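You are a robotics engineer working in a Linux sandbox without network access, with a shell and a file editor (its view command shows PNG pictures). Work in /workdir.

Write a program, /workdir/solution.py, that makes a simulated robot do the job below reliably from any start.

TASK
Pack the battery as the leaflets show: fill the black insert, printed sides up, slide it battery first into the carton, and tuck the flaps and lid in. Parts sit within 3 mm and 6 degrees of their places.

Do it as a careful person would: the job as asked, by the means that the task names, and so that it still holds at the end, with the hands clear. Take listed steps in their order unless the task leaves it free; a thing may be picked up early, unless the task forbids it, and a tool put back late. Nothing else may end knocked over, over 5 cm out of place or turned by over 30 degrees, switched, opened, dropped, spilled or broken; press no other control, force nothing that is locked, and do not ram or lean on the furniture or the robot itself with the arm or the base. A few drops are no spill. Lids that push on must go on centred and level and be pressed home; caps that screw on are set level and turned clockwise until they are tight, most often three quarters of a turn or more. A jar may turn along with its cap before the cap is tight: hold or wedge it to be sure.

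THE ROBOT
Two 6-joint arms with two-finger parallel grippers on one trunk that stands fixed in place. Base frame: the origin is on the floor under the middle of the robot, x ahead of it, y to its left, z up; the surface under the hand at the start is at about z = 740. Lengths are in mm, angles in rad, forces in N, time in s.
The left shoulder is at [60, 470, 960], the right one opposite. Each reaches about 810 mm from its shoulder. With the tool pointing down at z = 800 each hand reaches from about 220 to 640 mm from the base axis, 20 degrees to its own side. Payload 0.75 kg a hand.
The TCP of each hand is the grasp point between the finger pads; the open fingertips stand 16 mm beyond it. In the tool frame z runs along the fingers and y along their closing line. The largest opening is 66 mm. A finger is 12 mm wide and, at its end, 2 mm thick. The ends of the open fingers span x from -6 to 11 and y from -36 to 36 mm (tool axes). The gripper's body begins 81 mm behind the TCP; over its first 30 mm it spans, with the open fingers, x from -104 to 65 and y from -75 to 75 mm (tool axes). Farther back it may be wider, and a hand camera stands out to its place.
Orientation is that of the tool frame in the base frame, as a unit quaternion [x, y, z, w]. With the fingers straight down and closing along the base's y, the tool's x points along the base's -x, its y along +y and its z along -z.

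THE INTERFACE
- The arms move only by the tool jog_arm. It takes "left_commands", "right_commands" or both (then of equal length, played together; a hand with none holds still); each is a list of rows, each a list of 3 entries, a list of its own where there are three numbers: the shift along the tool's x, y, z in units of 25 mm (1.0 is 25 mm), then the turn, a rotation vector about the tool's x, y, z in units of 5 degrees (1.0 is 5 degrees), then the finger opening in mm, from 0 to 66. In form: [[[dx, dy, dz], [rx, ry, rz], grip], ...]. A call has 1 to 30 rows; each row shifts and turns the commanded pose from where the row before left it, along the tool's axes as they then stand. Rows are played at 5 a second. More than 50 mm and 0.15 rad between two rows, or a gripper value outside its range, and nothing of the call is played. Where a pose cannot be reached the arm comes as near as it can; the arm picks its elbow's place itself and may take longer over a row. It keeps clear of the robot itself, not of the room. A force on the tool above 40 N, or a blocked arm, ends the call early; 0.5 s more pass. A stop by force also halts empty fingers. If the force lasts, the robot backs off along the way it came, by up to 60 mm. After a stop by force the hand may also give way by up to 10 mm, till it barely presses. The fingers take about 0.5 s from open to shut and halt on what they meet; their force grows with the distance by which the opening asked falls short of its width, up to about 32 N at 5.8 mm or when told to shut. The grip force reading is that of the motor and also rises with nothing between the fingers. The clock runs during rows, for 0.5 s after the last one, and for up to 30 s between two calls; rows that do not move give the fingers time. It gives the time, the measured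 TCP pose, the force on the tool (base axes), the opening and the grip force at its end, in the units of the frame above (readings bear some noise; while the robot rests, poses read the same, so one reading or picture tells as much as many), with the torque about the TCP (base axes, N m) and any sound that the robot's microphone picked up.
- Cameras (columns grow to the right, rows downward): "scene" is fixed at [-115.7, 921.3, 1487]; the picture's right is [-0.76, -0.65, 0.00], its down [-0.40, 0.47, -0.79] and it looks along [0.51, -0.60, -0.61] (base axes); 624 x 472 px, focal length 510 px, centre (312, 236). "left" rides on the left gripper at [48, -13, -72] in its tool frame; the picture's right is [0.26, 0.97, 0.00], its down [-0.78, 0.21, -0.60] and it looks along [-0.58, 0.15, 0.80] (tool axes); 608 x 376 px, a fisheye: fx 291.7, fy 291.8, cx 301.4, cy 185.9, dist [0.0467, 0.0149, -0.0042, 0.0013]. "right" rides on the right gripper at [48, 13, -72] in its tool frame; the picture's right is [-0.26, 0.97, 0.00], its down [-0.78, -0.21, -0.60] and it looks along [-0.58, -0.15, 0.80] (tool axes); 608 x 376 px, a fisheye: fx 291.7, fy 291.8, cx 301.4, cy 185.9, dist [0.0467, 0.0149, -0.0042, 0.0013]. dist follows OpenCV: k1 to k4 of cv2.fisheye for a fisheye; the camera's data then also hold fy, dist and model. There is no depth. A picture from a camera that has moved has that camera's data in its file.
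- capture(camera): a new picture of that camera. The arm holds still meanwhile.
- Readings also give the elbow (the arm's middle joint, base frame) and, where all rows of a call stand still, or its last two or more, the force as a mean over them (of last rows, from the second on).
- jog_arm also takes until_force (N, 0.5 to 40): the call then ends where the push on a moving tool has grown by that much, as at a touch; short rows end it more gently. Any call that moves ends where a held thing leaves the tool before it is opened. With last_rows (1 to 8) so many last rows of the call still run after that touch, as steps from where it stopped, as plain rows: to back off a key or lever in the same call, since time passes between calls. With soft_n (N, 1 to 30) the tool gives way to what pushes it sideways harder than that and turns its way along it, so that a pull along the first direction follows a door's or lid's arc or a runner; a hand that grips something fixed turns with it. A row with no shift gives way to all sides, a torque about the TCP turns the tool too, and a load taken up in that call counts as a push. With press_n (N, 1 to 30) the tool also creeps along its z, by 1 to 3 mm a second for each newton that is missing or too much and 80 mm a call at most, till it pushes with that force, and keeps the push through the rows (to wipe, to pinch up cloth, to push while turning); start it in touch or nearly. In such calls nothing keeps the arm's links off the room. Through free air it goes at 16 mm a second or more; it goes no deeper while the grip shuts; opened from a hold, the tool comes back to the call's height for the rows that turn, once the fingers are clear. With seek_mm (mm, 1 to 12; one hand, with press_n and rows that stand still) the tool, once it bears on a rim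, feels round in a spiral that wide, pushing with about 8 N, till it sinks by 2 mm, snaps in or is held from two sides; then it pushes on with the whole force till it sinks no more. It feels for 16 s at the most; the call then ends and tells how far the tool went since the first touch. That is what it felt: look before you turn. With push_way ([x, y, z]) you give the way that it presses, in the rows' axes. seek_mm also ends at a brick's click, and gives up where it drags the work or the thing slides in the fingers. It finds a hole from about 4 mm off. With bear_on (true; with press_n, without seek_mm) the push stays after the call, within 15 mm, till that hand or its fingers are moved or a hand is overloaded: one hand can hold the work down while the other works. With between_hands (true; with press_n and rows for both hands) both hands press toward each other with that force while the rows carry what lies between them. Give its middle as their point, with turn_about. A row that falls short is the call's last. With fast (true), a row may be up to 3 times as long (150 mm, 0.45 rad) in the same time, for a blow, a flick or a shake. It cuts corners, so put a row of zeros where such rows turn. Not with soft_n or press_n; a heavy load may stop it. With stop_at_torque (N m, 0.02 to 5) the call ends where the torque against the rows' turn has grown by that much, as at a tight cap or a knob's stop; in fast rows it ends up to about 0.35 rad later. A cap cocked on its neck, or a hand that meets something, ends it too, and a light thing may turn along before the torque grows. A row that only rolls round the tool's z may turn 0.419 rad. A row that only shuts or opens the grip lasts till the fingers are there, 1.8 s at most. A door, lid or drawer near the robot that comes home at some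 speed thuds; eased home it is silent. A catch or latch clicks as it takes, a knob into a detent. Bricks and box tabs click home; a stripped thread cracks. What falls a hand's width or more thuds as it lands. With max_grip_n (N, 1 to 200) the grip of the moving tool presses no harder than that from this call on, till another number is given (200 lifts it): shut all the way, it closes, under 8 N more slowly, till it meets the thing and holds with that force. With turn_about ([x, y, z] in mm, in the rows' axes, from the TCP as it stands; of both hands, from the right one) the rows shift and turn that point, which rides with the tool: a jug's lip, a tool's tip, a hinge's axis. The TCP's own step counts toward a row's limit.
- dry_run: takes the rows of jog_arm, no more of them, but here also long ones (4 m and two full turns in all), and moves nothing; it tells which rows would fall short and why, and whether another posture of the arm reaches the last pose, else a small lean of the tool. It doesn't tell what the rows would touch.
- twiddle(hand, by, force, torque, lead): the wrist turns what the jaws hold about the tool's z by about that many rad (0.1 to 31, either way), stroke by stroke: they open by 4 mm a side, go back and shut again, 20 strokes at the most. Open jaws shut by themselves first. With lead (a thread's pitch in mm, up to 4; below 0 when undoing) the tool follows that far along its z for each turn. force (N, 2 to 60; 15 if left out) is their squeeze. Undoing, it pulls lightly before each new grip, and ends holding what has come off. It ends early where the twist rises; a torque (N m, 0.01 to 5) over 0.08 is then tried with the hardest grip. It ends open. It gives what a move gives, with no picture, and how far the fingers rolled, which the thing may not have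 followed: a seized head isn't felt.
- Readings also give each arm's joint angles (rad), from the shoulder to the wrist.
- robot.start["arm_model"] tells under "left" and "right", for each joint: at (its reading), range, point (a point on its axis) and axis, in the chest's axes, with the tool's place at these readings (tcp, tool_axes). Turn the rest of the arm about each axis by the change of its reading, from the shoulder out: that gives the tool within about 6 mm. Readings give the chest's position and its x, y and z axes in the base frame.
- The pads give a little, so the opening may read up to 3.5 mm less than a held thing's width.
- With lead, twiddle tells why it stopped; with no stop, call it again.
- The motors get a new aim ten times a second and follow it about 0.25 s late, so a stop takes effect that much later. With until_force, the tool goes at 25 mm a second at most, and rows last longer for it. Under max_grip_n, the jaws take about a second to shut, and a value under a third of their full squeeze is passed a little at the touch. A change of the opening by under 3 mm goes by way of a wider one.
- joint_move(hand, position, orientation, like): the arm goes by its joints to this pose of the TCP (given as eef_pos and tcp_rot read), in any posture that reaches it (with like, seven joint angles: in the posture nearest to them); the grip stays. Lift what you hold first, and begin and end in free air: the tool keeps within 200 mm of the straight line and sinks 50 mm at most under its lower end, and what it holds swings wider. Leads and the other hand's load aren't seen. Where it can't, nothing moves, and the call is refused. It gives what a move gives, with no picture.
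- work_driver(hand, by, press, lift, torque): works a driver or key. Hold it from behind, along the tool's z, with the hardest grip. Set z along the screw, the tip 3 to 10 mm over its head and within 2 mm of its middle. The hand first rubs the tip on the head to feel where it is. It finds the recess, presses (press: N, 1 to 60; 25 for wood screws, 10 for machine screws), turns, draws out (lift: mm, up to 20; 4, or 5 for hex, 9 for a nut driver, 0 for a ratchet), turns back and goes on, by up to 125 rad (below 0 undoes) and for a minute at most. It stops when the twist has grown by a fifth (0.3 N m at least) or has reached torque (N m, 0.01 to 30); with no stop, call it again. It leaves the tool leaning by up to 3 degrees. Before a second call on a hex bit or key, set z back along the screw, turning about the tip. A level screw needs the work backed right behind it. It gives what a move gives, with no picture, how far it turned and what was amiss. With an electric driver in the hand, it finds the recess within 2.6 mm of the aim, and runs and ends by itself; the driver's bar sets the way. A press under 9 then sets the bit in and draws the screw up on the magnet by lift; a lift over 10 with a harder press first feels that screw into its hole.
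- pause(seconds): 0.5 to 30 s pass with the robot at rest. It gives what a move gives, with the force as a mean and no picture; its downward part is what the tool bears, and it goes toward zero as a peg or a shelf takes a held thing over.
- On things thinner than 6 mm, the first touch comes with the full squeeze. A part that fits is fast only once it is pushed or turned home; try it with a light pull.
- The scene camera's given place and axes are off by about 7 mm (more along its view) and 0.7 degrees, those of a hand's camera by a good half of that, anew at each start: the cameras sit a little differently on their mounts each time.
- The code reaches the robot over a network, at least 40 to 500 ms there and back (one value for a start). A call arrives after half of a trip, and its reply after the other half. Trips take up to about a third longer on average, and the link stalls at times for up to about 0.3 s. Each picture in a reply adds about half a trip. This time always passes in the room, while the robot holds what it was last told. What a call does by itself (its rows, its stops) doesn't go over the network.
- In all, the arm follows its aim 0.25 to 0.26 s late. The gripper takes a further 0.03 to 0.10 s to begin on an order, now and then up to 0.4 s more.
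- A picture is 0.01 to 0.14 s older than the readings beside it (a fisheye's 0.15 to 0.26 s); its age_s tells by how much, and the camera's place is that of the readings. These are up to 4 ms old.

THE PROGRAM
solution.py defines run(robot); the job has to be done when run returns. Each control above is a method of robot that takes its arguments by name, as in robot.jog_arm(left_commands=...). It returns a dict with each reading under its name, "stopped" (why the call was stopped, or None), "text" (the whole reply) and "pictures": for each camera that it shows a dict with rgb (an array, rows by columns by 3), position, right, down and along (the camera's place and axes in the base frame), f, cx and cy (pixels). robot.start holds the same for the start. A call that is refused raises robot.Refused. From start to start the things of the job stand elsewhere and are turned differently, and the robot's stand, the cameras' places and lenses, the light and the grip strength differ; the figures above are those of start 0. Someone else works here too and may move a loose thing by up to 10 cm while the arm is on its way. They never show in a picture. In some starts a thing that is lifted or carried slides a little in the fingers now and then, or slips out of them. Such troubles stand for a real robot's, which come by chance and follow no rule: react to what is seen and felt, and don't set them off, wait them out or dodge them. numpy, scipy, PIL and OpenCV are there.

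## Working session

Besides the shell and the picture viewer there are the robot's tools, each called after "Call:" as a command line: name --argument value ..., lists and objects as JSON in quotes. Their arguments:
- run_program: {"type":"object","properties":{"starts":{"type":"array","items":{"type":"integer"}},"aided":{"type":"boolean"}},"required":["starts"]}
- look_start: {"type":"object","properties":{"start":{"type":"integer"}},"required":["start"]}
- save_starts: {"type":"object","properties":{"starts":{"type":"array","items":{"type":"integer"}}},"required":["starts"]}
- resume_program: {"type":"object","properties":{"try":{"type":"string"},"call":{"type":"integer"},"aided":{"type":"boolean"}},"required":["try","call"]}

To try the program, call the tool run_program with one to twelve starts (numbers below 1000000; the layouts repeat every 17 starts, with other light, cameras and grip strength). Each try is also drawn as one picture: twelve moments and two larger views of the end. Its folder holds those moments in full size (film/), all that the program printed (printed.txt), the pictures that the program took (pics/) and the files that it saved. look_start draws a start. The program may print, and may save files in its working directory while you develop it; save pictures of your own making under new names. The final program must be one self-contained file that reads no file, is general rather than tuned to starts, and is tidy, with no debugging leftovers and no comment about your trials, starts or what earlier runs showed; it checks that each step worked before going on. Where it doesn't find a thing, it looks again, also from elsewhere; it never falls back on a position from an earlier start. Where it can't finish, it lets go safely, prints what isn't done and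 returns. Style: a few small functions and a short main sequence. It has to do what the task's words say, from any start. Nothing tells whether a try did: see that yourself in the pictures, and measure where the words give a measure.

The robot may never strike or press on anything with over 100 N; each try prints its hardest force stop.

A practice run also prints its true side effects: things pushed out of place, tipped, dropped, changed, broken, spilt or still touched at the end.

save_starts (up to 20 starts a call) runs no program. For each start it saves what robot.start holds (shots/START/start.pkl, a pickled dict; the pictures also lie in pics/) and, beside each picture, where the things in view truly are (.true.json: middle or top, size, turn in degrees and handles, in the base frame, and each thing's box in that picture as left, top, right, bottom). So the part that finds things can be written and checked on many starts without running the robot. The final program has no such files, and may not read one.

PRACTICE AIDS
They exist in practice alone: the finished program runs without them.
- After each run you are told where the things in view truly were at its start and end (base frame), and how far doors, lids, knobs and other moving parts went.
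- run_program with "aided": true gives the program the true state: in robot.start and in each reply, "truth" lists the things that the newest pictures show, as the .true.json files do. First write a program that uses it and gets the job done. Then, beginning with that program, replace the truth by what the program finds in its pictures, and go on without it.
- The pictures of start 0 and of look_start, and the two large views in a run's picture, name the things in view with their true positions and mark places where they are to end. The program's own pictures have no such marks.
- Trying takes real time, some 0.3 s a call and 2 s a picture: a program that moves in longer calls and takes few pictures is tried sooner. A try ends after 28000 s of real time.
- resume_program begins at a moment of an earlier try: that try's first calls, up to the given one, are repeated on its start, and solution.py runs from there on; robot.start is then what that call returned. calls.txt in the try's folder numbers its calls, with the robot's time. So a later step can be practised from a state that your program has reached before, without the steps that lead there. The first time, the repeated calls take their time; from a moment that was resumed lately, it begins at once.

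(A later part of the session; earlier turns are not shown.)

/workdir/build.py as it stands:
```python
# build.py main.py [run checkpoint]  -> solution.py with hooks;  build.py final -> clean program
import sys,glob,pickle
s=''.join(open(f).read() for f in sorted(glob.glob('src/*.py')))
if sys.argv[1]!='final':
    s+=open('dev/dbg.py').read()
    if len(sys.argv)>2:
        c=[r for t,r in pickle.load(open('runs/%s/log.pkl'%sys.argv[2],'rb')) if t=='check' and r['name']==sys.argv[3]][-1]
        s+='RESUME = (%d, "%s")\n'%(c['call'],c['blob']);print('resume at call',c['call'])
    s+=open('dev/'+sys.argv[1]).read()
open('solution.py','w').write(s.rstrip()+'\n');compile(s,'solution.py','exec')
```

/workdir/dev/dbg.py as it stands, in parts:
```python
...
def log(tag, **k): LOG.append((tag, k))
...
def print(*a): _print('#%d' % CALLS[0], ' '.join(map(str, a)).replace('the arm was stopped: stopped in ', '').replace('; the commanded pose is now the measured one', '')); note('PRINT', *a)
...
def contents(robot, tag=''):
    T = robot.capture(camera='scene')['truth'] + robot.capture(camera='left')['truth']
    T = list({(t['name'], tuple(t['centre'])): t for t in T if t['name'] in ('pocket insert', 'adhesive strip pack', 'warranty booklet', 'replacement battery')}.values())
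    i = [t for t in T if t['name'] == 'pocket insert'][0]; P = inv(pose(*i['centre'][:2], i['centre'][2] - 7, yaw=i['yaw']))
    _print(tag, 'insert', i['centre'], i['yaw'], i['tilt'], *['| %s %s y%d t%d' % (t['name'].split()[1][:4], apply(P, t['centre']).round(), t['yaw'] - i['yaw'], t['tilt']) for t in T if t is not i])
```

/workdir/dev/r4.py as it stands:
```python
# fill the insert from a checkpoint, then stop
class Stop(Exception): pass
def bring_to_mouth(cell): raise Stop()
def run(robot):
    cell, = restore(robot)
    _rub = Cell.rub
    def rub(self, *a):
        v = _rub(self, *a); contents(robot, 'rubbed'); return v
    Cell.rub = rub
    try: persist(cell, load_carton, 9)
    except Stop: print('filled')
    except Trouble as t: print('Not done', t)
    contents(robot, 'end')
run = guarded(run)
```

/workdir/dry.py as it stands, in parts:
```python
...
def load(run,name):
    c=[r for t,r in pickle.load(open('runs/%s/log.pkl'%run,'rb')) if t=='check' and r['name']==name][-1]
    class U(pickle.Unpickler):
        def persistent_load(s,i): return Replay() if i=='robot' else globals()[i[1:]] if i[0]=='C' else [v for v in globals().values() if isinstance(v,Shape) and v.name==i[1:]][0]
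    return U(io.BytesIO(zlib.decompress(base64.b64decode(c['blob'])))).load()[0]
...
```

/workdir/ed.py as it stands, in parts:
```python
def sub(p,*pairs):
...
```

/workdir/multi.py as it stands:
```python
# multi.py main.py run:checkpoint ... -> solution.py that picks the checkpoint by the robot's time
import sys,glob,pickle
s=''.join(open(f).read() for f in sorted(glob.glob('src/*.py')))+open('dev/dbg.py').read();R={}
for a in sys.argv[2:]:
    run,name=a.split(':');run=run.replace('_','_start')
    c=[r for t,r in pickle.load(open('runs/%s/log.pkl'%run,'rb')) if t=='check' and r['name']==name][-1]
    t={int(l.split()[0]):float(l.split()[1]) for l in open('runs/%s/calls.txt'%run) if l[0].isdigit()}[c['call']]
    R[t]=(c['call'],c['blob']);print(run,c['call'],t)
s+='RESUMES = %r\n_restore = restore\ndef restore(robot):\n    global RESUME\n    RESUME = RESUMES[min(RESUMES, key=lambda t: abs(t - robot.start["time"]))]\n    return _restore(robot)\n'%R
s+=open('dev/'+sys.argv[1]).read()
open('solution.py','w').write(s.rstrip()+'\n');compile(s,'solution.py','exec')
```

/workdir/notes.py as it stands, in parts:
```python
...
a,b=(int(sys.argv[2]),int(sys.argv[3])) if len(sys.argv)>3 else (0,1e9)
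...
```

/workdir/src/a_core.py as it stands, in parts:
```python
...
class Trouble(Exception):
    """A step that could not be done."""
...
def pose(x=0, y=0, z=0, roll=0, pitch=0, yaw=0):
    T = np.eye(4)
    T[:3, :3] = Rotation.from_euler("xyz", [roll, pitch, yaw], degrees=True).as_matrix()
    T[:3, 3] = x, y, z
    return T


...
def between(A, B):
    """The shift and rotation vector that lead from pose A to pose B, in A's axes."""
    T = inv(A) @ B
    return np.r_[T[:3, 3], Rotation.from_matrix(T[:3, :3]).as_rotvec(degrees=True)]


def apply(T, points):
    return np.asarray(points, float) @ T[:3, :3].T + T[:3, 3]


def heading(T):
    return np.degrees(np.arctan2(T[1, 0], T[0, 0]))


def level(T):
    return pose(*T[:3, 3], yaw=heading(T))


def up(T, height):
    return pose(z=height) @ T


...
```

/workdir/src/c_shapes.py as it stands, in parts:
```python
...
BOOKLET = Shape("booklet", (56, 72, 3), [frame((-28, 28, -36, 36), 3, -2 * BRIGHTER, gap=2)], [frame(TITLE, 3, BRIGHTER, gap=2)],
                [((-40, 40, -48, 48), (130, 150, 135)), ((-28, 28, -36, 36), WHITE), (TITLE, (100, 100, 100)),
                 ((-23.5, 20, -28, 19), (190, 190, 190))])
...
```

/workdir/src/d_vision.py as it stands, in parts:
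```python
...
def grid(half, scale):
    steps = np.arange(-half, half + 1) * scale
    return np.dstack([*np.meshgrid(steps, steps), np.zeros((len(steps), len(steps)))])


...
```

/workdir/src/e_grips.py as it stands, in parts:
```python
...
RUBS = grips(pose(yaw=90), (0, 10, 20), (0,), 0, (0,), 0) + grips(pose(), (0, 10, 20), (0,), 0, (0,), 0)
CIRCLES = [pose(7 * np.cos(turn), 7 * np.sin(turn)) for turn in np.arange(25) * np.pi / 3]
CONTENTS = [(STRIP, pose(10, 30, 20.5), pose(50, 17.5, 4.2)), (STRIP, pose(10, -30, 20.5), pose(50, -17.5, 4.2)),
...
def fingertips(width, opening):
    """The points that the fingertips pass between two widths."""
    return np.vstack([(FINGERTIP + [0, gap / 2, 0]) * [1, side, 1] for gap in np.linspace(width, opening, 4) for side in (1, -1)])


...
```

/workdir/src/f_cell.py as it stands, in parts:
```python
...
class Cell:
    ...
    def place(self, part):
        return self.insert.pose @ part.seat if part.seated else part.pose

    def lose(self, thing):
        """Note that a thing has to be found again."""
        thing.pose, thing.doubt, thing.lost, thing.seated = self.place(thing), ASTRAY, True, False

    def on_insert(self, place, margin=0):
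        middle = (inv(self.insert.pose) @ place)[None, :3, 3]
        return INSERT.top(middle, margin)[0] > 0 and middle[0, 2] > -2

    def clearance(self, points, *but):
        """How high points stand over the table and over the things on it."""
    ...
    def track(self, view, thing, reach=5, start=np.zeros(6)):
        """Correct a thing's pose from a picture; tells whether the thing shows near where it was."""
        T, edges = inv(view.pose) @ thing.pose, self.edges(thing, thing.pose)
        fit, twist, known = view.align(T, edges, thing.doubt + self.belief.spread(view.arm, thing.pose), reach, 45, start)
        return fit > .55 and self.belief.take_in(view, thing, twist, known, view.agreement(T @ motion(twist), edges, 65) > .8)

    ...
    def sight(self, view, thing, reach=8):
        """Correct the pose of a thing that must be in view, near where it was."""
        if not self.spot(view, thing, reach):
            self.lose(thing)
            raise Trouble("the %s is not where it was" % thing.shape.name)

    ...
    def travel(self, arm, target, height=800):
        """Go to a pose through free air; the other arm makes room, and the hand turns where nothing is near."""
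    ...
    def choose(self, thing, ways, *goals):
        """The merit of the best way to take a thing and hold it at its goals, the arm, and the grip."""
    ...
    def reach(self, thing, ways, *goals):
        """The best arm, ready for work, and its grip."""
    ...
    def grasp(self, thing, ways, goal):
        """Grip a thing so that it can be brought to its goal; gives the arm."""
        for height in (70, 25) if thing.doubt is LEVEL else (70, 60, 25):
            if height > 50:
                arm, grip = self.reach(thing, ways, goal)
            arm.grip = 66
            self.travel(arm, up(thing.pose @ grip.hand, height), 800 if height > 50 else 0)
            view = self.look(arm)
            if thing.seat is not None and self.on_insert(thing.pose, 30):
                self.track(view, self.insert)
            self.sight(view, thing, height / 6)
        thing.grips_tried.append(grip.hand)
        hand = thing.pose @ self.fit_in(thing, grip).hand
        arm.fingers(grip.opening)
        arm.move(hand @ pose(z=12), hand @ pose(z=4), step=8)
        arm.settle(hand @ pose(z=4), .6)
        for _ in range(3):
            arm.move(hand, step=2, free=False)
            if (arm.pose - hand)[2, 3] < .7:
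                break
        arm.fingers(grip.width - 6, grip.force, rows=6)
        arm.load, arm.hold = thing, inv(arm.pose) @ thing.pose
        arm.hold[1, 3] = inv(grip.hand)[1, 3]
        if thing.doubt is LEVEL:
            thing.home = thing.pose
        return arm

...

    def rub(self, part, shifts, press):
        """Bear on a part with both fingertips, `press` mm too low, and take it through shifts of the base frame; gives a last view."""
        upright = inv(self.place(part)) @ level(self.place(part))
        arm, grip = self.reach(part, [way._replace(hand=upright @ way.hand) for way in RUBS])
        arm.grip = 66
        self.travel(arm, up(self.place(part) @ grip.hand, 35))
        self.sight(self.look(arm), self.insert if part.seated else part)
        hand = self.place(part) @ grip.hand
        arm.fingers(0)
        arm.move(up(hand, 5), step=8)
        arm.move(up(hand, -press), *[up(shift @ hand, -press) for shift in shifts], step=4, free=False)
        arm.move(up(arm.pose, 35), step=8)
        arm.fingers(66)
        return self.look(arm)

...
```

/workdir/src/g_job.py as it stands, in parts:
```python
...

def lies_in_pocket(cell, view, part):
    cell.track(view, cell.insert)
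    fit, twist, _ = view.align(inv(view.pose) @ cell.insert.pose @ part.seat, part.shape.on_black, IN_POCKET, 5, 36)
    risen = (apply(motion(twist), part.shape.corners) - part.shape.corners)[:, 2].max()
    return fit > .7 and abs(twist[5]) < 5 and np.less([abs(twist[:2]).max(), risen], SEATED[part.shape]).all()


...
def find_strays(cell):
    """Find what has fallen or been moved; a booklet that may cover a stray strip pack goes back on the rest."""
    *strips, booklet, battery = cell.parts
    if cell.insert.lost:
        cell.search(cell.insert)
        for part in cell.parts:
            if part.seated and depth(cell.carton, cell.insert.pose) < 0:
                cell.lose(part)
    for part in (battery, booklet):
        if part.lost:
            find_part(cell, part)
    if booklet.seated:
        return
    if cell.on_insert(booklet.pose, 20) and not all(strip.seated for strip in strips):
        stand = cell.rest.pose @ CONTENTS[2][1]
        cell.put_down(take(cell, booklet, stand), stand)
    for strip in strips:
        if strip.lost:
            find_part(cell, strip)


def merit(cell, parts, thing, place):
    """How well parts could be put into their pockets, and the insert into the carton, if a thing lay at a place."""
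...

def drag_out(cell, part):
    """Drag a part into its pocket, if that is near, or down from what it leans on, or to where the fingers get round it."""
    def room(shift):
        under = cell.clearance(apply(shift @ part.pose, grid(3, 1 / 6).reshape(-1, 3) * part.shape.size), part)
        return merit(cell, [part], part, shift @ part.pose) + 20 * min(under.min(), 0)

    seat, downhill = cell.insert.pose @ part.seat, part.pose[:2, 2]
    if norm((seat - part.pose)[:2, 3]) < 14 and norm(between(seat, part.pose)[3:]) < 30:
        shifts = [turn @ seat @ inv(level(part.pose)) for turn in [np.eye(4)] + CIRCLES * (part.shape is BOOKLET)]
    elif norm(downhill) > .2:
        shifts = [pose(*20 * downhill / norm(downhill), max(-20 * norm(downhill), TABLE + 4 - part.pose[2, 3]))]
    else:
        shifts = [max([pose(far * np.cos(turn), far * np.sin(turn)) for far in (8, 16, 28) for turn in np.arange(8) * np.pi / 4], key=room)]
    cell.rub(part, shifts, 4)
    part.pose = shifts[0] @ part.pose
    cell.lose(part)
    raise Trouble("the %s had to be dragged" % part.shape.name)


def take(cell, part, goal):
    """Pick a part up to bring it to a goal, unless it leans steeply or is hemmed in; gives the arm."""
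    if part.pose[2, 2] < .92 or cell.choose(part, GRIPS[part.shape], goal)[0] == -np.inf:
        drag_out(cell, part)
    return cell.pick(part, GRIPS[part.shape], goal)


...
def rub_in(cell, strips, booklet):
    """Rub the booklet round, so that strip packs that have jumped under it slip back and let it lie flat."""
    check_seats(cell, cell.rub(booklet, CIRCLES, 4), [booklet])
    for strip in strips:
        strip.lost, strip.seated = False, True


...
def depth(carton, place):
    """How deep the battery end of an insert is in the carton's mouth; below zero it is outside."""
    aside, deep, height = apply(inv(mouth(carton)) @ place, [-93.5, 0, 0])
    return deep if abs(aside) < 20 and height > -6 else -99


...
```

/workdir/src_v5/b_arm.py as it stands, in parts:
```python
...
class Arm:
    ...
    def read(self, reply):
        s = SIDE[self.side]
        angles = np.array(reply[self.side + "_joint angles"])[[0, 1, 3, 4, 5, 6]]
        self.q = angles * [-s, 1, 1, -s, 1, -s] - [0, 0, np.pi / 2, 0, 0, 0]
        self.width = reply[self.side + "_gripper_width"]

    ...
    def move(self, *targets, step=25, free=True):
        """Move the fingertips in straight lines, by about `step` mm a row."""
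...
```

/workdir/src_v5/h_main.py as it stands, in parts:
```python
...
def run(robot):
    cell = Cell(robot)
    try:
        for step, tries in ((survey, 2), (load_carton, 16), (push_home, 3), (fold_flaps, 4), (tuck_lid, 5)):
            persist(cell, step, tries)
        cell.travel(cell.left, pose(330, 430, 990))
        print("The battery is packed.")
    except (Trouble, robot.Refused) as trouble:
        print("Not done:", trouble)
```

Call:
resume_program --try "062_start46" --call 189 --aided true

```text
start 46: the program ran to its end; ended at 463 s after 59 calls; force stops 0; side effects: none; picture: runs/065_start46/film.png
truly, at the start (base frame, mm): pocket insert middle [301.0, 131.0, 747.0], turned -65.0 degrees; replacement battery middle [521.0, 231.0, 762.0], turned -92.0 degrees; warranty booklet middle [515.0, 41.0, 761.0], turned -92.0 degrees; adhesive strip pack middle [488.0, 132.0, 761.0], turned -92.0 degrees; adhesive strip pack middle [548.0, 130.0, 761.0], turned -92.0 degrees; open battery carton middle [370.0, 440.0, 780.0], turned 180.0 degrees; tuck tongue middle [370.0, 316.0, 768.0], turned to 80.0 degrees (shut -20.0, open 90.0); dust flap middle [426.0, 332.0, 781.0], turned to 105.0 degrees (shut 0.0, open 150.0); carton lid middle [370.0, 331.0, 769.0], turned to 100.0 degrees (shut 0.0, open 175.0); parts rest middle [518.0, 141.0, 750.0], turned -92.0 degrees; leaflet middle [689.0, 35.0, 873.0], turned -90.0 degrees
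truly, at the end (base frame, mm): pocket insert middle [333.0, 139.0, 747.0], turned -81.0 degrees; replacement battery middle [491.0, 223.0, 748.0], turned -92.0 degrees; warranty booklet middle [341.0, 90.0, 749.0], turned -81.0 degrees; open battery carton middle [370.0, 440.0, 780.0], turned 180.0 degrees; parts rest middle [518.0, 141.0, 750.0], turned -92.0 degrees; tuck tongue middle [370.0, 316.0, 768.0], turned to 80.0 degrees (shut -20.0, open 90.0); carton lid middle [370.0, 331.0, 769.0], turned to 100.0 degrees (shut 0.0, open 175.0); leaflet middle [689.0, 35.0, 873.0], turned -90.0 degrees; blue cell nest middle [525.0, -423.0, 746.0], turned -90.0 degrees; yellow cell nest middle [525.0, -508.0, 746.0], turned -90.0 degrees; white cell nest middle [525.0, -338.0, 746.0], turned -90.0 degrees; leaflet middle [712.0, 483.0, 873.0], turned -94.0 degrees; short sample battery middle [675.0, -425.0, 762.0], turned 0.0 degrees; long sample battery middle [675.0, -503.0, 762.0], turned 0.0 degrees; slim sample battery middle [675.0, -347.0, 762.0], turned 0.0 degrees; cell rest middle [675.0, -425.0, 750.0], turned -90.0 degrees
truly, parts that move: tuck tongue turns from -20 (shut) to 90 (open) degrees: 80 at the start, 80 to 80 on the way, 80 at the end; dust flap turns from 0 (shut) to 150 (open) degrees: 105 at the start, 105 to 105 on the way, 105 at the end; carton lid turns from 0 (shut) to 175 (open) degrees: 100 at the start, 100 to 100 on the way, 100 at the end
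1 pitch 0 yaw 0 press 1.5 step 4 open 0 [-1.27  1.15  3.97] [2.0, -1.2, -1.1] ([490.0, 226.0, 748.0], -91.0, 0) -> ([491.0, 224.0, 748.0], -91.0, 0)
-1 pitch -10 yaw 0 press 3 step 4 open 0 [-17.91   0.47   4.44] [-4.0, 1.1, 0.3] ([491.0, 224.0, 748.0], -91.0, 0) -> ([491.0, 227.0, 748.0], -91.0, 0)
1 pitch 20 yaw 0 press 1.5 step 4 open 0 [-1.39  0.24  5.34] [-5.2, 3.9, 1.0] ([491.0, 227.0, 748.0], -91.0, 0) -> ([491.0, 224.0, 748.0], -92.0, 0)
-1 pitch 10 yaw 0 press 8 step 4 open 0 [-12.01   0.64   3.84] [8.4, -6.9, 2.6] ([491.0, 224.0, 748.0], -92.0, 0) -> ([491.0, 226.0, 748.0], -92.0, 0)
1 pitch 10 yaw 0 press 3 step 12 open 0 [-5.65  3.05  3.87] [-0.4, 1.1, 1.1] ([491.0, 226.0, 748.0], -92.0, 0) -> ([491.0, 222.0, 748.0], -92.0, 0)
-1 pitch 10 yaw 0 press 3 step 1.5 open 0 [-19.13   2.01   4.13] [0.4, -0.5, -1.1] ([491.0, 222.0, 748.0], -92.0, 0) -> ([491.0, 223.0, 748.0], -92.0, 0)
1 pitch 5 yaw 0 press 3 step 4 open 20 [-2.05  0.6   4.44] [-6.0, 5.0, 1.7] ([491.0, 223.0, 748.0], -92.0, 0) -> ([491.0, 223.0, 748.0], -92.0, 0)
```

```bash
cd /workdir && cp -r src src_v6 && cat > e1.py <<'EOF'
from ed import sub
sub('src/e_grips.py', '''CIRCLES = [pose(7 * np.cos(turn), 7 * np.sin(turn)) for turn in np.arange(25) * np.pi / 3]''',
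'''CIRCLES = [pose(z=-4)] + [pose(7 * np.cos(turn), 7 * np.sin(turn), -4) for turn in np.arange(25) * np.pi / 3]''')
sub('src/f_cell.py', ('''    def rub(self, part, shifts, press):''', '''        arm.grip = 66
        self.travel(arm, up(self.place(part) @ grip.hand, 35))'''),
'''    def pushes(self, part, shift):
        """The ways to set the shut fingertips beside a part so that they can push it by a shift, clear of all else."""
        size, way, ways = part.shape.size, np.r_[shift / norm(shift), 0], []
        back = -way @ part.pose[:3, :2]
        rim = apply(part.pose, [*back / abs(2 * back / size[:2]).max(), size[2]])
        for grip in RUBS:
            hand = pose(*rim - 9 * way, yaw=heading(part.pose)) @ grip.hand
            gaps = [self.clearance(apply(hand, fingertips(0, 0)) + far * way, part).min() for far in np.arange(0, norm(shift) + 10, 3)]
            lower = gaps[0] + 1 if gaps[0] < min(gaps) + .3 else min(gaps) - .7
            if min(gaps) > 1.6:
                ways.append(grip._replace(hand=inv(part.pose) @ up(hand, -min(lower, size[2] + 1))))
        return ways

    def stroke(self, part, shifts, ways=()):
        """Set the shut fingertips on a part, or beside it, and take them through shifts of the base frame; gives a last view."""
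        upright = inv(self.place(part)) @ level(self.place(part))
        arm, grip = self.reach(part, ways or [way._replace(hand=upright @ way.hand) for way in RUBS])
@@''')
s=open('src/f_cell.py').read();i=s.index('@@');print(s[i-50:i+700])
EOF
python3 e1.py; cat ed.py
```

```text
eplace(hand=upright @ way.hand) for way in RUBS])
@@        arm.grip = 66
        self.travel(arm, up(self.place(part) @ grip.hand, 35))
        self.sight(self.look(arm), self.insert if part.seated else part)
        hand = self.place(part) @ grip.hand
        arm.fingers(0)
        arm.move(up(hand, 5), step=8)
        arm.move(up(hand, -press), *[up(shift @ hand, -press) for shift in shifts], step=4, free=False)
        arm.move(up(arm.pose, 35), step=8)
        arm.fingers(66)
        return self.look(arm)

    def let_go(self):
        """Put back what a hand still holds, note where a fallen thing may lie, and draw the hands back."""
        for arm in (self.left, self.right):
            thing = arm.load
            inside = thing and
def sub(p,*pairs):
    s=open(p).read()
    for a,b in zip(pairs[::2],pairs[1::2]):
        if isinstance(a,tuple):
            i=s.index(a[0]);j=s.index(a[1],i) if a[1] else len(s);s=s[:i]+b+s[j:]
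        else:
            assert a in s,a
            s=s.replace(a,b)
    open(p,'w').write(s)
```

```bash
cd /workdir && cat > e2.py <<'EOF'
from ed import sub
sub('src/f_cell.py', '@@', '', '''        arm.move(up(hand, -press), *[up(shift @ hand, -press) for shift in shifts], step=4, free=False)''',
'''        arm.move(*[shift @ hand for shift in shifts], step=4, free=False)''',
'''        arm.move(up(hand, 5), step=8)
''', '''        arm.move(up(hand, 8), step=8)
''')
sub('src/g_job.py', ('def drag_out(', 'def take('), '''def nudge(cell, part):
    """Move a part into its pocket, if that is near, or down from what it leans on, or to where the fingers get round it."""
    def room(shift):
        place = pose(*shift) @ part.pose
        under = cell.clearance(apply(place, grid(3, 1 / 6).reshape(-1, 3) * part.shape.size), part)
        return merit(cell, [part], part, place) + 20 * min(under.min(), 0)

    seat, downhill = cell.insert.pose @ part.seat, part.pose[:2, 2]
    if norm((seat - part.pose)[:2, 3]) < 30 and norm(between(seat, part.pose)[3:]) < 30:
        shifts = [(seat - part.pose)[:2, 3]]
    elif norm(downhill) > .2:
        shifts = [20 * downhill / norm(downhill)]
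    else:
        shifts = sorted([far * side for far in (28, -28, 14, -14) for side in part.pose[:2, :2].T], key=room, reverse=True)
    by_edge = [shift for shift in shifts if cell.choose(part, cell.pushes(part, shift))[0] > -np.inf]
    shift = (by_edge + shifts)[0]
    way = shift / norm(shift)
    if by_edge:
        cell.stroke(part, [pose(), pose(*shift + 8 * way)], cell.pushes(part, shift))
    elif part.shape is BOOKLET and cell.on_insert(part.pose):
        cell.stroke(part, CIRCLES)
    else:
        cell.stroke(part, 2 * [pose(*far * way, rise - far * way @ downhill) for far, rise in ((-4, 5), (-4, -3), (14, -3), (14, 5))])
    part.pose = pose(*shift) @ level(part.pose)
    cell.lose(part)
    raise Trouble("the %s had to be nudged" % part.shape.name)


''', 'drag_out(cell, part)', 'nudge(cell, part)', 'cell.rub(booklet, CIRCLES, 4)', 'cell.stroke(booklet, CIRCLES)')
sub('src/h_main.py', '(load_carton, 16)', '(load_carton, 20)')
sub('dev/r4.py', 'Cell.rub', 'Cell.stroke', "contents(robot, 'rubbed')", "contents(robot, 'stroked %d %s' % (len(a[1]), a[1][-1][:2, 3]))")
EOF
python3 e2.py; grep -n "rub\b" dev/z*.py dev/dbg.py; python3 notes.py 062_start45 | grep PRINT | head -4; python3 multi.py r4.py 062_45:trouble1 062_42:trouble5 062_46:trouble3
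```

```text
#84 PRINT Trying again: DROP strip pack at [439. -37. 794.]
#99 PRINT Trying again: the strip pack had to be dragged
#121 PRINT Trying again: the strip pack had to be dragged
#143 PRINT Trying again: the strip pack had to be dragged
062_start45 84 184.2
062_start42 281 491.3
062_start46 176 316.2
```

Call:
resume_program --try "062_start45" --call 84 --aided true

```text
start 45: the program ran to its end; ended at 461 s after 134 calls; force stops 0; side effects: none; picture: runs/066_start45/film.png
truly, at the start (base frame, mm): pocket insert middle [389.0, -64.0, 747.0], turned 91.0 degrees; replacement battery middle [568.0, 184.0, 762.0], turned -96.0 degrees; warranty booklet middle [548.0, -5.0, 761.0], turned -96.0 degrees; adhesive strip pack middle [528.0, 88.0, 761.0], turned -96.0 degrees; adhesive strip pack middle [587.0, 81.0, 761.0], turned -96.0 degrees; open battery carton middle [470.0, 390.0, 780.0], turned 180.0 degrees; folded red t-shirt middle [520.0, 848.0, 769.0], turned -89.0 degrees; folded grey t-shirt middle [516.0, 838.0, 749.0], turned -91.0 degrees; white cell nest middle [625.0, -388.0, 746.0], turned -90.0 degrees; parts rest middle [559.0, 94.0, 750.0], turned -96.0 degrees
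truly, at the end (base frame, mm): pocket insert middle [402.0, 16.0, 747.0], turned -95.0 degrees; replacement battery middle [406.0, 56.0, 749.0], turned -95.0 degrees; warranty booklet middle [398.0, -34.0, 749.0], turned -95.0 degrees; open battery carton middle [470.0, 390.0, 780.0], turned 180.0 degrees; parts rest middle [559.0, 94.0, 750.0], turned -96.0 degrees; tuck tongue middle [470.0, 266.0, 768.0], turned to 80.0 degrees (shut -20.0, open 90.0); dust flap middle [414.0, 282.0, 781.0], turned to 105.0 degrees (shut 0.0, open 150.0); carton lid middle [470.0, 281.0, 769.0], turned to 100.0 degrees (shut 0.0, open 175.0); dust flap middle [526.0, 282.0, 781.0], turned to 105.0 degrees (shut 0.0, open 150.0); leaflet middle [784.0, -31.0, 873.0], turned -89.0 degrees; white cell nest middle [625.0, -388.0, 746.0], turned -90.0 degrees; blue cell nest middle [625.0, -473.0, 746.0], turned -90.0 degrees; yellow cell nest middle [625.0, -558.0, 746.0], turned -90.0 degrees
truly, parts that move: dust flap turns from 0 (shut) to 150 (open) degrees: 105 at the start, 105 to 105 on the way, 105 at the end; carton lid turns from 0 (shut) to 175 (open) degrees: 100 at the start, 100 to 100 on the way, 100 at the end; tuck tongue turns from -20 (shut) to 90 (open) degrees: 80 at the start, 80 to 80 on the way, 80 at the end; dust flap turns from 0 (shut) to 150 (open) degrees: 105 at the start, 105 to 105 on the way, 105 at the end; dust flap turns from 0 (shut) to 150 (open) degrees: 105 at the start, 105 to 105 on the way, 105 at the end
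stroked 2 [-19.8    3.02] insert [402.0, 16.0, 747.0] -96.0 0 | batt [-184.  148.   22.] y0 t0 | book [  6. 147.  21.] y0 t0 | stri [-85. 118.  21.] y0 t0 | stri [51. 25. 10.] y0 t21
#101 Trying again: the strip pack had to be nudged
stroked 8 [-13.83   2.15] insert [402.0, 16.0, 747.0] -96.0 0 | batt [-184.  148.   22.] y0 t0 | book [  6. 147.  21.] y0 t0 | stri [-85. 118.  21.] y0 t0 | stri [49. 18.  5.] y0 t0
#124 Trying again: the strip pack had to be nudged
#216 filled
end insert [402.0, 16.0, 747.0] -95.0 0 | batt [-40.   0.   9.] y0 t0 | book [50.  0.  9.] y0 t0 | stri [ 50. -18.   5.] y0 t0 | stri [51. 18.  5.] y0 t0
```

Call:
resume_program --try "062_start42" --call 281 --aided true

```text
start 42: the program ran to its end; ended at 856 s after 224 calls; force stops 0; side effects: none; picture: runs/067_start42/film.png
truly, at the start (base frame, mm): pocket insert middle [302.0, 167.0, 747.0], turned -88.0 degrees; replacement battery middle [444.0, 164.0, 762.0], turned -84.0 degrees; warranty booklet middle [463.0, -25.0, 761.0], turned -84.0 degrees; adhesive strip pack middle [424.0, 61.0, 761.0], turned -84.0 degrees; adhesive strip pack middle [484.0, 68.0, 761.0], turned -84.0 degrees; open battery carton middle [370.0, 490.0, 780.0], turned 180.0 degrees; dust flap middle [314.0, 382.0, 781.0], turned to 105.0 degrees (shut 0.0, open 150.0); tuck tongue middle [370.0, 366.0, 768.0], turned to 80.0 degrees (shut -20.0, open 90.0); carton lid middle [370.0, 381.0, 769.0], turned to 100.0 degrees (shut 0.0, open 175.0); dust flap middle [426.0, 382.0, 781.0], turned to 105.0 degrees (shut 0.0, open 150.0); parts rest middle [453.0, 74.0, 750.0], turned -84.0 degrees; leaflet middle [646.0, 530.0, 873.0], turned -86.0 degrees; leaflet middle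 [704.0, 69.0, 873.0], turned -93.0 degrees
truly, at the end (base frame, mm): pocket insert middle [368.0, 194.0, 751.0], turned -82.0 degrees; replacement battery middle [359.0, 248.0, 757.0], turned -81.0 degrees; warranty booklet middle [375.0, 143.0, 753.0], turned -82.0 degrees; open battery carton middle [370.0, 490.0, 780.0], turned 180.0 degrees; parts rest middle [455.0, 73.0, 750.0], turned -84.0 degrees; tuck tongue middle [370.0, 366.0, 768.0], turned to 80.0 degrees (shut -20.0, open 90.0); dust flap middle [314.0, 382.0, 781.0], turned to 105.0 degrees (shut 0.0, open 150.0); carton lid middle [370.0, 381.0, 769.0], turned to 100.0 degrees (shut 0.0, open 175.0); dust flap middle [426.0, 382.0, 781.0], turned to 105.0 degrees (shut 0.0, open 150.0); yellow cell nest middle [525.0, -458.0, 746.0], turned -90.0 degrees; blue cell nest middle [525.0, -373.0, 746.0], turned -90.0 degrees; white cell nest middle [525.0, -288.0, 746.0], turned -90.0 degrees; leaflet middle [704.0, 69.0, 873.0], turned -93.0 degrees; long sample battery middle [675.0, -453.0, 762.0], turned 0.0 degrees; short sample battery middle [675.0, -375.0, 762.0], turned 0.0 degrees; cell rest middle [675.0, -375.0, 750.0], turned -90.0 degrees
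truly, parts that move: dust flap turns from 0 (shut) to 150 (open) degrees: 105 at the start, 105 to 105 on the way, 105 at the end; tuck tongue turns from -20 (shut) to 90 (open) degrees: 80 at the start, 80 to 80 on the way, 80 at the end; carton lid turns from 0 (shut) to 175 (open) degrees: 100 at the start, 100 to 100 on the way, 100 at the end; dust flap turns from 0 (shut) to 150 (open) degrees: 105 at the start, 105 to 105 on the way, 105 at the end
#290 Trying again: the booklet is out of reach
stroked 2 [  2.03 -19.35] insert [347.0, 215.0, 750.0] -90.0 4 | batt [-57.   0.  14.] y-1 t7 | book [49. -1. 10.] y0 t5 | stri [ 46. -18.   6.] y-1 t6 | stri [47. 17.  8.] y0 t6
#305 Trying again: the booklet had to be nudged
stroked 26 [ 7. -0.] insert [348.0, 211.0, 750.0] -87.0 4 | batt [-56.  -1.  14.] y0 t7 | book [51. -1.  9.] y0 t4 | stri [ 50. -18.   4.] y1 t4 | stri [51. 16.  7.] y0 t4
#322 Trying again: the booklet had to be nudged
stroked 26 [ 7. -0.] insert [357.0, 200.0, 751.0] -84.0 4 | batt [-56.  -1.  13.] y0 t7 | book [51. -1.  8.] y0 t4 | stri [ 49. -18.   3.] y1 t4 | stri [50. 16.  6.] y0 t4
#338 Trying again: the booklet had to be nudged
#371 Trying again: the booklet is not held
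#408 Trying again: the booklet is not held
#428 Trying again: the hand has met something
#465 Trying again: the booklet is not held
#503 Not done load carton (the booklet is not held)
end insert [368.0, 194.0, 751.0] -82.0 5 | batt [-55.  -1.  13.] y1 t7 | book [51. -0.  9.] y0 t5 | stri [ 50. -17.   4.] y1 t5 | stri [51. 17.  7.] y0 t5
```

Call:
resume_program --try "062_start46" --call 176 --aided true

```text
start 46: the program ran to its end; ended at 432 s after 77 calls; force stops 0; side effects: none; picture: runs/068_start46/film.png
truly, at the start (base frame, mm): pocket insert middle [301.0, 131.0, 747.0], turned -65.0 degrees; replacement battery middle [521.0, 231.0, 762.0], turned -92.0 degrees; warranty booklet middle [515.0, 41.0, 761.0], turned -92.0 degrees; adhesive strip pack middle [488.0, 132.0, 761.0], turned -92.0 degrees; adhesive strip pack middle [548.0, 130.0, 761.0], turned -92.0 degrees; open battery carton middle [370.0, 440.0, 780.0], turned 180.0 degrees; tuck tongue middle [370.0, 316.0, 768.0], turned to 80.0 degrees (shut -20.0, open 90.0); dust flap middle [426.0, 332.0, 781.0], turned to 105.0 degrees (shut 0.0, open 150.0); carton lid middle [370.0, 331.0, 769.0], turned to 100.0 degrees (shut 0.0, open 175.0); parts rest middle [518.0, 141.0, 750.0], turned -92.0 degrees; leaflet middle [689.0, 35.0, 873.0], turned -90.0 degrees
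truly, at the end (base frame, mm): pocket insert middle [333.0, 139.0, 747.0], turned -81.0 degrees; replacement battery middle [327.0, 178.0, 749.0], turned -81.0 degrees; warranty booklet middle [341.0, 90.0, 749.0], turned -82.0 degrees; open battery carton middle [370.0, 440.0, 780.0], turned 180.0 degrees; tuck tongue middle [370.0, 316.0, 768.0], turned to 80.0 degrees (shut -20.0, open 90.0); carton lid middle [370.0, 331.0, 769.0], turned to 100.0 degrees (shut 0.0, open 175.0); parts rest middle [520.0, 141.0, 750.0], turned -92.0 degrees; blue cell nest middle [525.0, -423.0, 746.0], turned -90.0 degrees; yellow cell nest middle [525.0, -508.0, 746.0], turned -90.0 degrees; white cell nest middle [525.0, -338.0, 746.0], turned -90.0 degrees; leaflet middle [689.0, 35.0, 873.0], turned -90.0 degrees; short sample battery middle [675.0, -425.0, 762.0], turned 0.0 degrees; long sample battery middle [675.0, -503.0, 762.0], turned 0.0 degrees; slim sample battery middle [675.0, -347.0, 762.0], turned 0.0 degrees; cell rest middle [675.0, -425.0, 750.0], turned -90.0 degrees
truly, parts that move: tuck tongue turns from -20 (shut) to 90 (open) degrees: 80 at the start, 80 to 80 on the way, 80 at the end; dust flap turns from 0 (shut) to 150 (open) degrees: 105 at the start, 105 to 105 on the way, 105 at the end; carton lid turns from 0 (shut) to 175 (open) degrees: 100 at the start, 100 to 100 on the way, 100 at the end; dust flap turns from 0 (shut) to 150 (open) degrees: 105 at the start, 105 to 105 on the way, 105 at the end; dust flap turns from 0 (shut) to 150 (open) degrees: 105 at the start, 105 to 105 on the way, 105 at the end
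stroked 2 [-28.    -0.22] insert [333.0, 139.0, 747.0] -81.0 0 | batt [-61. 170.   8.] y-10 t0 | book [50.  0.  9.] y0 t0 | stri [49. 17.  5.] y1 t0
#190 Trying again: the battery had to be nudged
stroked 2 [ -0.98 -35.99] insert [333.0, 139.0, 747.0] -81.0 0 | batt [-33. 162.   8.] y-11 t0 | book [50.  0.  9.] y0 t0 | stri [49. 17.  5.] y1 t0
#204 Trying again: the battery had to be nudged
#251 filled
end insert [333.0, 139.0, 747.0] -81.0 0 | batt [-39.   0.   9.] y0 t0 | book [50.  0.  9.] y-1 t0 | stri [49. 17.  5.] y0 t0
```

```bash
cd /workdir && python3 notes.py 067_start42 281 375 | grep -vE "fingers|settle|parts rest" | cut -c1-190; sed -n '/^LEVEL/,$p' src/d_vision.py
```

```text
#282 track l carton True 1.00 120/120 [ 0.3 1.81 0.58 0.01 0.03 -0.06]
#282 track l insert True 0.89 204/221 [ 0. 0. -0.01 0.02 0.01 0. ]
#282 track l insert True 0.89 204/221 [ 0. -0. -0. -0. 0.01 0. ]
#282 ADOPT insert True [351.74 215.46 742.56 3.4 -0.49 -90.55] -> [351.74 215.45 742.55 3.42 -0.48 -90.55] astray
#283 track l carton True 1.00 120/120 [ 0.41 0.43 0.32 -0.01 0. -0.01]
#283 track l insert True 0.88 203/222 [-0.21 -0.16 -0.21 0.07 0.08 0.01]
#283 track l battery True 0.95 93/95 [-0.09 0.06 -0.26 0.45 0.39 0.03]
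#283 track l battery True 0.95 93/95 [-0.07 0.07 -0.27 0.48 0.14 0.01]
#283 ADOPT battery True [350.78 272.45 754.7 2.47 6.12 -90.86] -> [350.82 272.53 754.57 2.68 6.47 -90.82] astray
#283 track l insert True 0.88 203/222 [-0.03 -0. -0.02 0.06 0.03 0.01]
#283 misfit battery False [-6. -0.59 1.07 -1.59 -5.24 -2.45] 0.61 58/95
#284 track l carton True 1.00 121/121 [ 0.24 0.26 0.13 -0.01 -0.01 -0.01]
#284 track l insert True 0.88 202/221 [-0.18 -0.19 -0.21 -0.1 0. -0.03]
#284 track l booklet True 1.00 151/151 [-0.02 -0.01 0.08 -0.08 0.16 -0. ]
#284 track l booklet True 1.00 151/151 [-0. -0. 0. -0.01 0.01 -0. ]
#284 ADOPT booklet True [349.61 176.87 754.89 4.47 9.57 -89.14] -> [349.6 176.88 754.97 4.39 9.73 -89.13] astray
#284 track l insert True 0.88 202/221 [-0.02 -0.03 -0.03 -0.05 -0.02 -0.02]
#284 misfit booklet False [-11.18 -0.98 4.61 1.16 9.65 0.74] 1.00 151/151
#287 track l insert True 0.88 174/186 [ 0.23 0.13 1.24 1.53 0.73 -0.15]
#287 track l booklet True 1.00 164/164 [-0.05 -0.09 0.16 0.25 0.47 -0.07]
#290 PRINT Trying again: the booklet is out of reach
#291 track l carton True 1.00 111/111 [ 1.14 1.24 -0.36 -0.04 -0.06 0.47]
#291 track l insert True 0.92 157/167 [-1.03 0.36 -0.83 1.65 0.23 0.11]
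#291 track l booklet True 1.00 164/164 [ 0. -0. -0. 0.02 0.01 0. ]
#291 track l booklet True 1.00 164/164 [ 0. 0. -0. 0.01 -0.01 0. ]
#291 ADOPT booklet True [349.63 176.94 754.99 4.6 10.17 -89.06] -> [349.63 176.94 754.98 4.63 10.17 -89.05] astray
#291 track l insert True 0.92 157/167 [-0.04 0.05 -0.29 1.3 0.2 0.06]
#291 misfit booklet False [-2.07 -0.8 2.9 1.12 10.12 0.66] 0.42 102/164
#294 track l booklet True 1.00 121/121 [ 0.74 1.02 1.53 -0.13 -0.43 -0.08]
#305 PRINT Trying again: the booklet had to be nudged
#306 track l carton True 1.00 117/117 [ 0.11 1.58 0.23 0.1 0.03 -0.17]
#306 track l insert True 0.78 168/183 [-0.37 0.27 -0.87 -0.77 -0.05 0.03]
#306 track l booklet True 0.98 135/137 [ 0. -0.01 -0.03 0.21 0.05 0.01]
#306 track l booklet True 0.98 135/137 [ 0. -0. 0. -0. 0.01 0. ]
#306 ADOPT booklet True [350.14 165.94 751.35 4.04 3.44 -90.46] -> [350.14 165.94 751.33 4.23 3.5 -90.44] astray
#306 track l insert True 0.78 168/183 [ 0.04 0.02 -0.14 -0.69 -0.12 -0.02]
#306 misfit booklet False [-0.43 -0.72 1.48 0.86 2.91 -0.15] 0.99 136/137
#309 track l booklet True 0.99 163/164 [-1.22 -0.19 0.07 0.13 -0.92 -0.15]
#322 PRINT Trying again: the booklet had to be nudged
#323 track l carton False 0.33 15/38 [-0.47 8.89 -0.07 0.01 0. 0.33]
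#323 track l insert False 0.76 162/204 [ 4.58 0.73 -0.19 0.77 0.01 3.48]
#323 track l booklet True 1.00 164/164 [-0. 0. 0.02 0.05 0.02 0.01]
#323 track l booklet True 1.00 164/164 [ 0. -0. -0.01 -0.01 -0.01 -0. ]
#323 ADOPT booklet True [353.62 160.26 748.37 4. 0.31 -87.23] -> [353.63 160.27 748.39 4.05 0.32 -87.23] astray
#323 track l insert False 0.76 162/204 [ 4.36 0.29 -0.42 0.75 0.08 3.46]
#323 misfit booklet False [ 5.15 2.62 -1.53 0.4 0.74 3.29] 1.00 164/164
#325 track l booklet True 0.99 163/164 [-0.53 0.79 1.28 0.19 -0.03 0.11]
#338 PRINT Trying again: the booklet had to be nudged
#339 track l carton False 0.53 24/34 [-1.77 9.12 -0.12 0.01 0. 0.69]
#339 track l insert False 0.41 83/175 [-1.75 6.47 -5.02 -3.21 -7.99 8.74]
#339 track l booklet True 1.00 164/164 [-0. 0.01 0.04 0.09 0.07 0.01]
#339 track l booklet True 1.00 164/164 [-0. 0. 0. 0. 0. -0.]
#339 ADOPT booklet True [364.4 149.31 749.03 4.31 0.42 -84.5 ] -> [364.4 149.32 749.07 4.4 0.49 -84.49] astray
#339 track l insert False 0.29 64/217 [-0.26 -2.93 -0.76 6.83 -7.95 1.21]
#339 misfit booklet False [-1.93 -1.22 -0.64 2.48 0.24 5.04] 0.30 55/164
#341 track l insert False 0.40 88/198 [-1.24 4.44 7.9 3.02 -9.86 2.6 ]
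#341 track l booklet True 0.99 163/164 [-0.75 0.21 1.13 1.26 0.6 0.16]
#343 track l insert False 0.39 86/192 [ 1.67 3.49 9.02 4.86 -7.86 2.87]
#343 track l booklet True 0.98 162/164 [-0.67 -0.14 -0.23 0.3 0.16 -0.04]
#345 track l insert False 0.42 78/190 [ 0.95 -4.94 -1.52 0.79 -0.45 5.48]
#345 track l booklet True 0.98 161/164 [ 0.25 -0.23 0.41 0.16 -0.67 -0.08]
#364 GRASP left booklet astray [364.52 149.44 749.97 5.27 0.86 -84.44] grip [ -0. -12. 1.18 0. 27. -90. ] got [ -0.25 -10.75 8.34]
#366 hold booklet w 50.5 0.98 161/164 [ 0.25 -0.23 0.41 0.16 -0.67 -0.08] hand [ -0.25 -10.75 8.34 1.43 27.36 -89.69]
#371 PRINT Trying again: the booklet is not held
#372 track l carton False 0.47 21/21 [ 0.56 0.83 -0.01 0. 0. 0.65]
#372 track l insert False 0.22 40/182 [-2.02 1.53 -1.73 7.05 -0.07 -1.24]
#372 track l booklet True 1.00 164/164 [ 0. -0.01 -0.02 0.23 -0.01 0.01]
#372 track l booklet True 1.00 164/164 [ 0. -0. -0. 0.02 -0. -0. ]
#372 ADOPT booklet True [368.18 147.8 749.81 5.59 0.26 -83.58] -> [368.17 147.8 749.78 5.82 0.26 -83.57] astray
#372 track l insert False 0.22 40/182 [-2.93 1.17 -1.15 6.96 -0.13 -1.08]
#372 misfit booklet False [-0.5 1.81 -1. 0. -0.43 6.52] 0.30 53/164
#374 track l insert False 0.28 44/157 [ 2.56 1.49 -1.95 11.36 -1.09 -1.02]
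#374 track l booklet True 0.97 161/164 [-0.69 0.46 0.6 0.07 0.64 -0.06]
LEVEL = np.diag([15, 15, .5, .15, .15, 8]) ** 2     # the doubt about a thing that lies flat at a known height
ASTRAY = np.diag([15, 15, 8, 8, 8, 8]) ** 2         # about one that fell or was moved
TIPPED = np.diag([5, 2, 2, .4, 4, 1.5]) ** 2        # and about the insert as it hangs out of the carton


class Thing:
    """A thing of the job. Its `home` is where it last lay flat, a part's `seat` its place in the insert."""

    def __init__(self, shape, place, seat=None):
        self.shape, self.pose, self.home, self.seat = shape, place, place, seat
        self.doubt, self.lost, self.seated, self.grips_tried = LEVEL, False, False, []

    def correct(self, change):
        self.pose = self.pose @ motion(change)


class Belief:
    """A Kalman filter over the arms' joint offsets and the poses of the things that lie still."""

    def __init__(self, arms):
        """At first the hands may be turned by some degrees from their readings, but shifted by little."""
        self.members, self.doubt = [], np.zeros((0, 0))
        for arm in arms:
            usual = shoulder(arm.side) @ pose(420, 0, -150)
            shift = jacobian(arm.side, joints(arm.side, usual), usual @ TCP)[:3]
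            self.forget(arm, inv(np.eye(6) / .05**2 + shift.T @ shift / 5**2))

    def rows(self, member):
        return np.eye(len(self.doubt))[6 * self.members.index(member):][:6]

    def forget(self, member, doubt):
        if member not in self.members:
            self.members.append(member)
            self.doubt = np.pad(self.doubt, (0, 6))
        rows = self.rows(member)
        others = np.eye(len(self.doubt)) - rows.T @ rows
        self.doubt = others @ self.doubt @ others + rows.T @ doubt @ rows

    def age(self, arm):
        """The offsets hold less well the farther the arm has gone since its last picture."""
        rows = self.rows(arm)
        self.doubt += rows.T @ rows * (.0007**2 + .0001**2 * arm.travel)
        arm.travel = 0

    def link(self, arm, thing):
        """How the thing's pose, as the arm's camera sees it, hangs on the filter's state."""
        return self.rows(thing) - jacobian(arm.side, arm.q + arm.offsets, thing.pose) @ self.rows(arm)

    def spread(self, arm, place):
        """The doubt that the arm's offsets cast on a pose that its camera sees."""
        slopes = jacobian(arm.side, arm.q + arm.offsets, place) @ self.rows(arm)
        return slopes @ self.doubt @ slopes.T

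    def take_in(self, view, thing, twist, known, sure):
        """Correct the arm and the things by a fit. One far from what was expected counts only if it is sure."""
        for moved in (False, True):
            link = self.link(view.arm, thing)
            noise = inv(known + 1e-4 * np.eye(6)) + np.diag([.1, .1, .15, .08, .08, .05])**2
            weight = inv(link @ self.doubt @ link.T + noise)
            if moved or twist @ weight @ twist < 25:
                break
            if not sure:
                return False
            self.forget(thing, thing.doubt)
        gain = self.doubt @ link.T @ weight
        self.doubt = self.doubt - gain @ link @ self.doubt
        for member, change in zip(self.members, (gain @ twist).reshape(-1, 6)):
            member.correct(change)
        return True
```

```bash
cd /workdir && python3 - <<'EOF'
import glob,pickle
n=0
for r in sorted(glob.glob('runs/04[679]*/log.pkl')+glob.glob('runs/0[56]*/log.pkl')):
    N=[(d['call'],d['text']) for t,d in pickle.load(open(r,'rb')) if t=='note']
    for i,(c,t) in enumerate(N):
        if t.startswith('misfit'):
            n+=1;p=N[i-1]
            if not(p[0]==c and 'insert True' in p[1]) and '067' not in r: print(r[5:-8],c,p[1][:90],'|',t[:80])
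print(n)
EOF
```

```text
046_start18 117 track r insert False 0.62 88/122 [-7.66  0.25  0.09  0.05 -0.01  0.58] | misfit strip pack False [ 1.69 -0.18 -0.   -0.61  8.33  0.45] 0.57 82/146
046_start23 538 track l insert False 0.77 209/245 [ 2.16 -1.24 -4.08 -2.79  1.65 -0.43] | misfit battery True [ 1.8   0.22 -0.   -0.21  0.98 -0.07] 0.87 83/95
046_start23 539 track l insert False 0.77 209/245 [ 2.15 -1.22 -4.13 -2.78  1.65 -0.43] | misfit booklet False [ 0.08 -0.56 -0.   -0.43  4.71  0.48] 0.92 156/164
279
```

```bash
cd /workdir && cat > e3.py <<'EOF'
from ed import sub
sub('src/g_job.py', '''def lies_in_pocket(cell, view, part):
    cell.track(view, cell.insert)
''', '''def lies_in_pocket(cell, view, part):
    cell.sight(view, cell.insert, 5)
''', '''            if part.seated and depth(cell.carton, cell.insert.pose) < 0:
''', '''            if cell.on_insert(cell.place(part), 20) and depth(cell.carton, cell.insert.pose) < 0:
''')
EOF
python3 e3.py; python3 multi.py r4.py 062_42:trouble5 067_42:trouble3
```

```text
062_start42 281 491.3
067_start42 322 584.5
```

Call:
resume_program --try "062_start42" --call 281 --aided true

```text
start 42: the program ran to its end; ended at 782 s after 167 calls; force stops 0; side effects: none; picture: runs/069_start42/film.png
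truly, at the start (base frame, mm): pocket insert middle [302.0, 167.0, 747.0], turned -88.0 degrees; replacement battery middle [444.0, 164.0, 762.0], turned -84.0 degrees; warranty booklet middle [463.0, -25.0, 761.0], turned -84.0 degrees; adhesive strip pack middle [424.0, 61.0, 761.0], turned -84.0 degrees; adhesive strip pack middle [484.0, 68.0, 761.0], turned -84.0 degrees; open battery carton middle [370.0, 490.0, 780.0], turned 180.0 degrees; dust flap middle [314.0, 382.0, 781.0], turned to 105.0 degrees (shut 0.0, open 150.0); tuck tongue middle [370.0, 366.0, 768.0], turned to 80.0 degrees (shut -20.0, open 90.0); carton lid middle [370.0, 381.0, 769.0], turned to 100.0 degrees (shut 0.0, open 175.0); dust flap middle [426.0, 382.0, 781.0], turned to 105.0 degrees (shut 0.0, open 150.0); parts rest middle [453.0, 74.0, 750.0], turned -84.0 degrees; leaflet middle [646.0, 530.0, 873.0], turned -86.0 degrees; leaflet middle [704.0, 69.0, 873.0], turned -93.0 degrees
truly, at the end (base frame, mm): pocket insert middle [328.0, 113.0, 747.0], turned -84.0 degrees; replacement battery middle [323.0, 153.0, 749.0], turned -84.0 degrees; warranty booklet middle [334.0, 62.0, 749.0], turned -84.0 degrees; open battery carton middle [370.0, 490.0, 780.0], turned 180.0 degrees; parts rest middle [453.0, 74.0, 750.0], turned -84.0 degrees; tuck tongue middle [370.0, 366.0, 768.0], turned to 80.0 degrees (shut -20.0, open 90.0); dust flap middle [314.0, 382.0, 781.0], turned to 105.0 degrees (shut 0.0, open 150.0); yellow cell nest middle [525.0, -458.0, 746.0], turned -90.0 degrees; blue cell nest middle [525.0, -373.0, 746.0], turned -90.0 degrees; white cell nest middle [525.0, -288.0, 746.0], turned -90.0 degrees; leaflet middle [704.0, 69.0, 873.0], turned -93.0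 degrees; long sample battery middle [675.0, -453.0, 762.0], turned 0.0 degrees; short sample battery middle [675.0, -375.0, 762.0], turned 0.0 degrees; cell rest middle [675.0, -375.0, 750.0], turned -90.0 degrees; slim sample battery middle [675.0, -297.0, 762.0], turned 0.0 degrees
truly, parts that move: dust flap turns from 0 (shut) to 150 (open) degrees: 105 at the start, 105 to 105 on the way, 105 at the end; tuck tongue turns from -20 (shut) to 90 (open) degrees: 80 at the start, 80 to 80 on the way, 80 at the end; carton lid turns from 0 (shut) to 175 (open) degrees: 100 at the start, 100 to 100 on the way, 100 at the end; dust flap turns from 0 (shut) to 150 (open) degrees: 105 at the start, 105 to 105 on the way, 105 at the end; dust flap turns from 0 (shut) to 150 (open) degrees: 105 at the start, 105 to 105 on the way, 105 at the end
stroked 2 [  2.19 -19.21] insert [347.0, 215.0, 750.0] -90.0 4 | batt [-57.   0.  14.] y-1 t7 | book [49. -1. 10.] y0 t5
#297 Trying again: the booklet had to be nudged
stroked 26 [ 7. -0.] insert [351.0, 206.0, 750.0] -86.0 4 | batt [-56.  -2.  14.] y0 t7 | book [51. -1.  9.] y0 t4
#314 Trying again: the booklet had to be nudged
#318 Trying again: the insert is not where it was
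stroked 26 [ 7. -0.] insert [329.0, 113.0, 747.0] -84.0 0 | batt [-56.  -0.  13.] y0 t5 | book [50.  1.  9.] y0 t0
#377 Trying again: the battery is not where it was
#396 Trying again: row 4 (left hand): the held thing left the tool
#446 filled
end insert [328.0, 113.0, 747.0] -84.0 0 | batt [-40.  -1.   9.] y0 t0 | book [51.  1.  9.] y0 t0
```

```bash
cd /workdir && cat dev/z2.py; python3 build.py z2.py
```

```text
# deliberate drops, to practise recovery
RNG = [None]; ARMED = [None]; DONE = set(); CHANCE = .6
_travel = Cell.travel
def _tr(self, arm, target, *a):
    if arm.load is not None:
        key = (id(arm.load), self.parts[-1].seated)
        if key not in DONE:
            DONE.add(key)
            if RNG[0].random() < CHANCE: ARMED[0] = arm
    try: _travel(self, arm, target, *a)
    finally: ARMED[0] = None
Cell.travel = _tr
_follow2 = Arm.follow
def _f2(self, path, *a, **k):
    if ARMED[0] is not self: return _follow2(self, path, *a, **k)
    ARMED[0] = None; n = max(1, int(len(path) * RNG[0].uniform(.1, .95)))
    _follow2(self, path[:n], *a, **k)
    grip = self.grip; self.grip = min(66, self.width + 6); self.send([self.aim] * 3); self.grip = grip; self.send([self.aim] * 4)
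    raise Trouble('DROP %s at %s' % (self.load.shape.name, self.pose[:3, 3].round()))
Arm.follow = _f2
_persist2 = persist
def persist(cell, step, tries): return _persist2(cell, step, tries + 8 * (step is load_carton))
_run = run
def run(robot):
    RNG[0] = np.random.default_rng(int(abs(np.sum(robot.start['left_eef_pos'])) * 1000 + abs(robot.start['left_wrist_force'][0]) * 10))
    _run(robot)
run = guarded(run)
```

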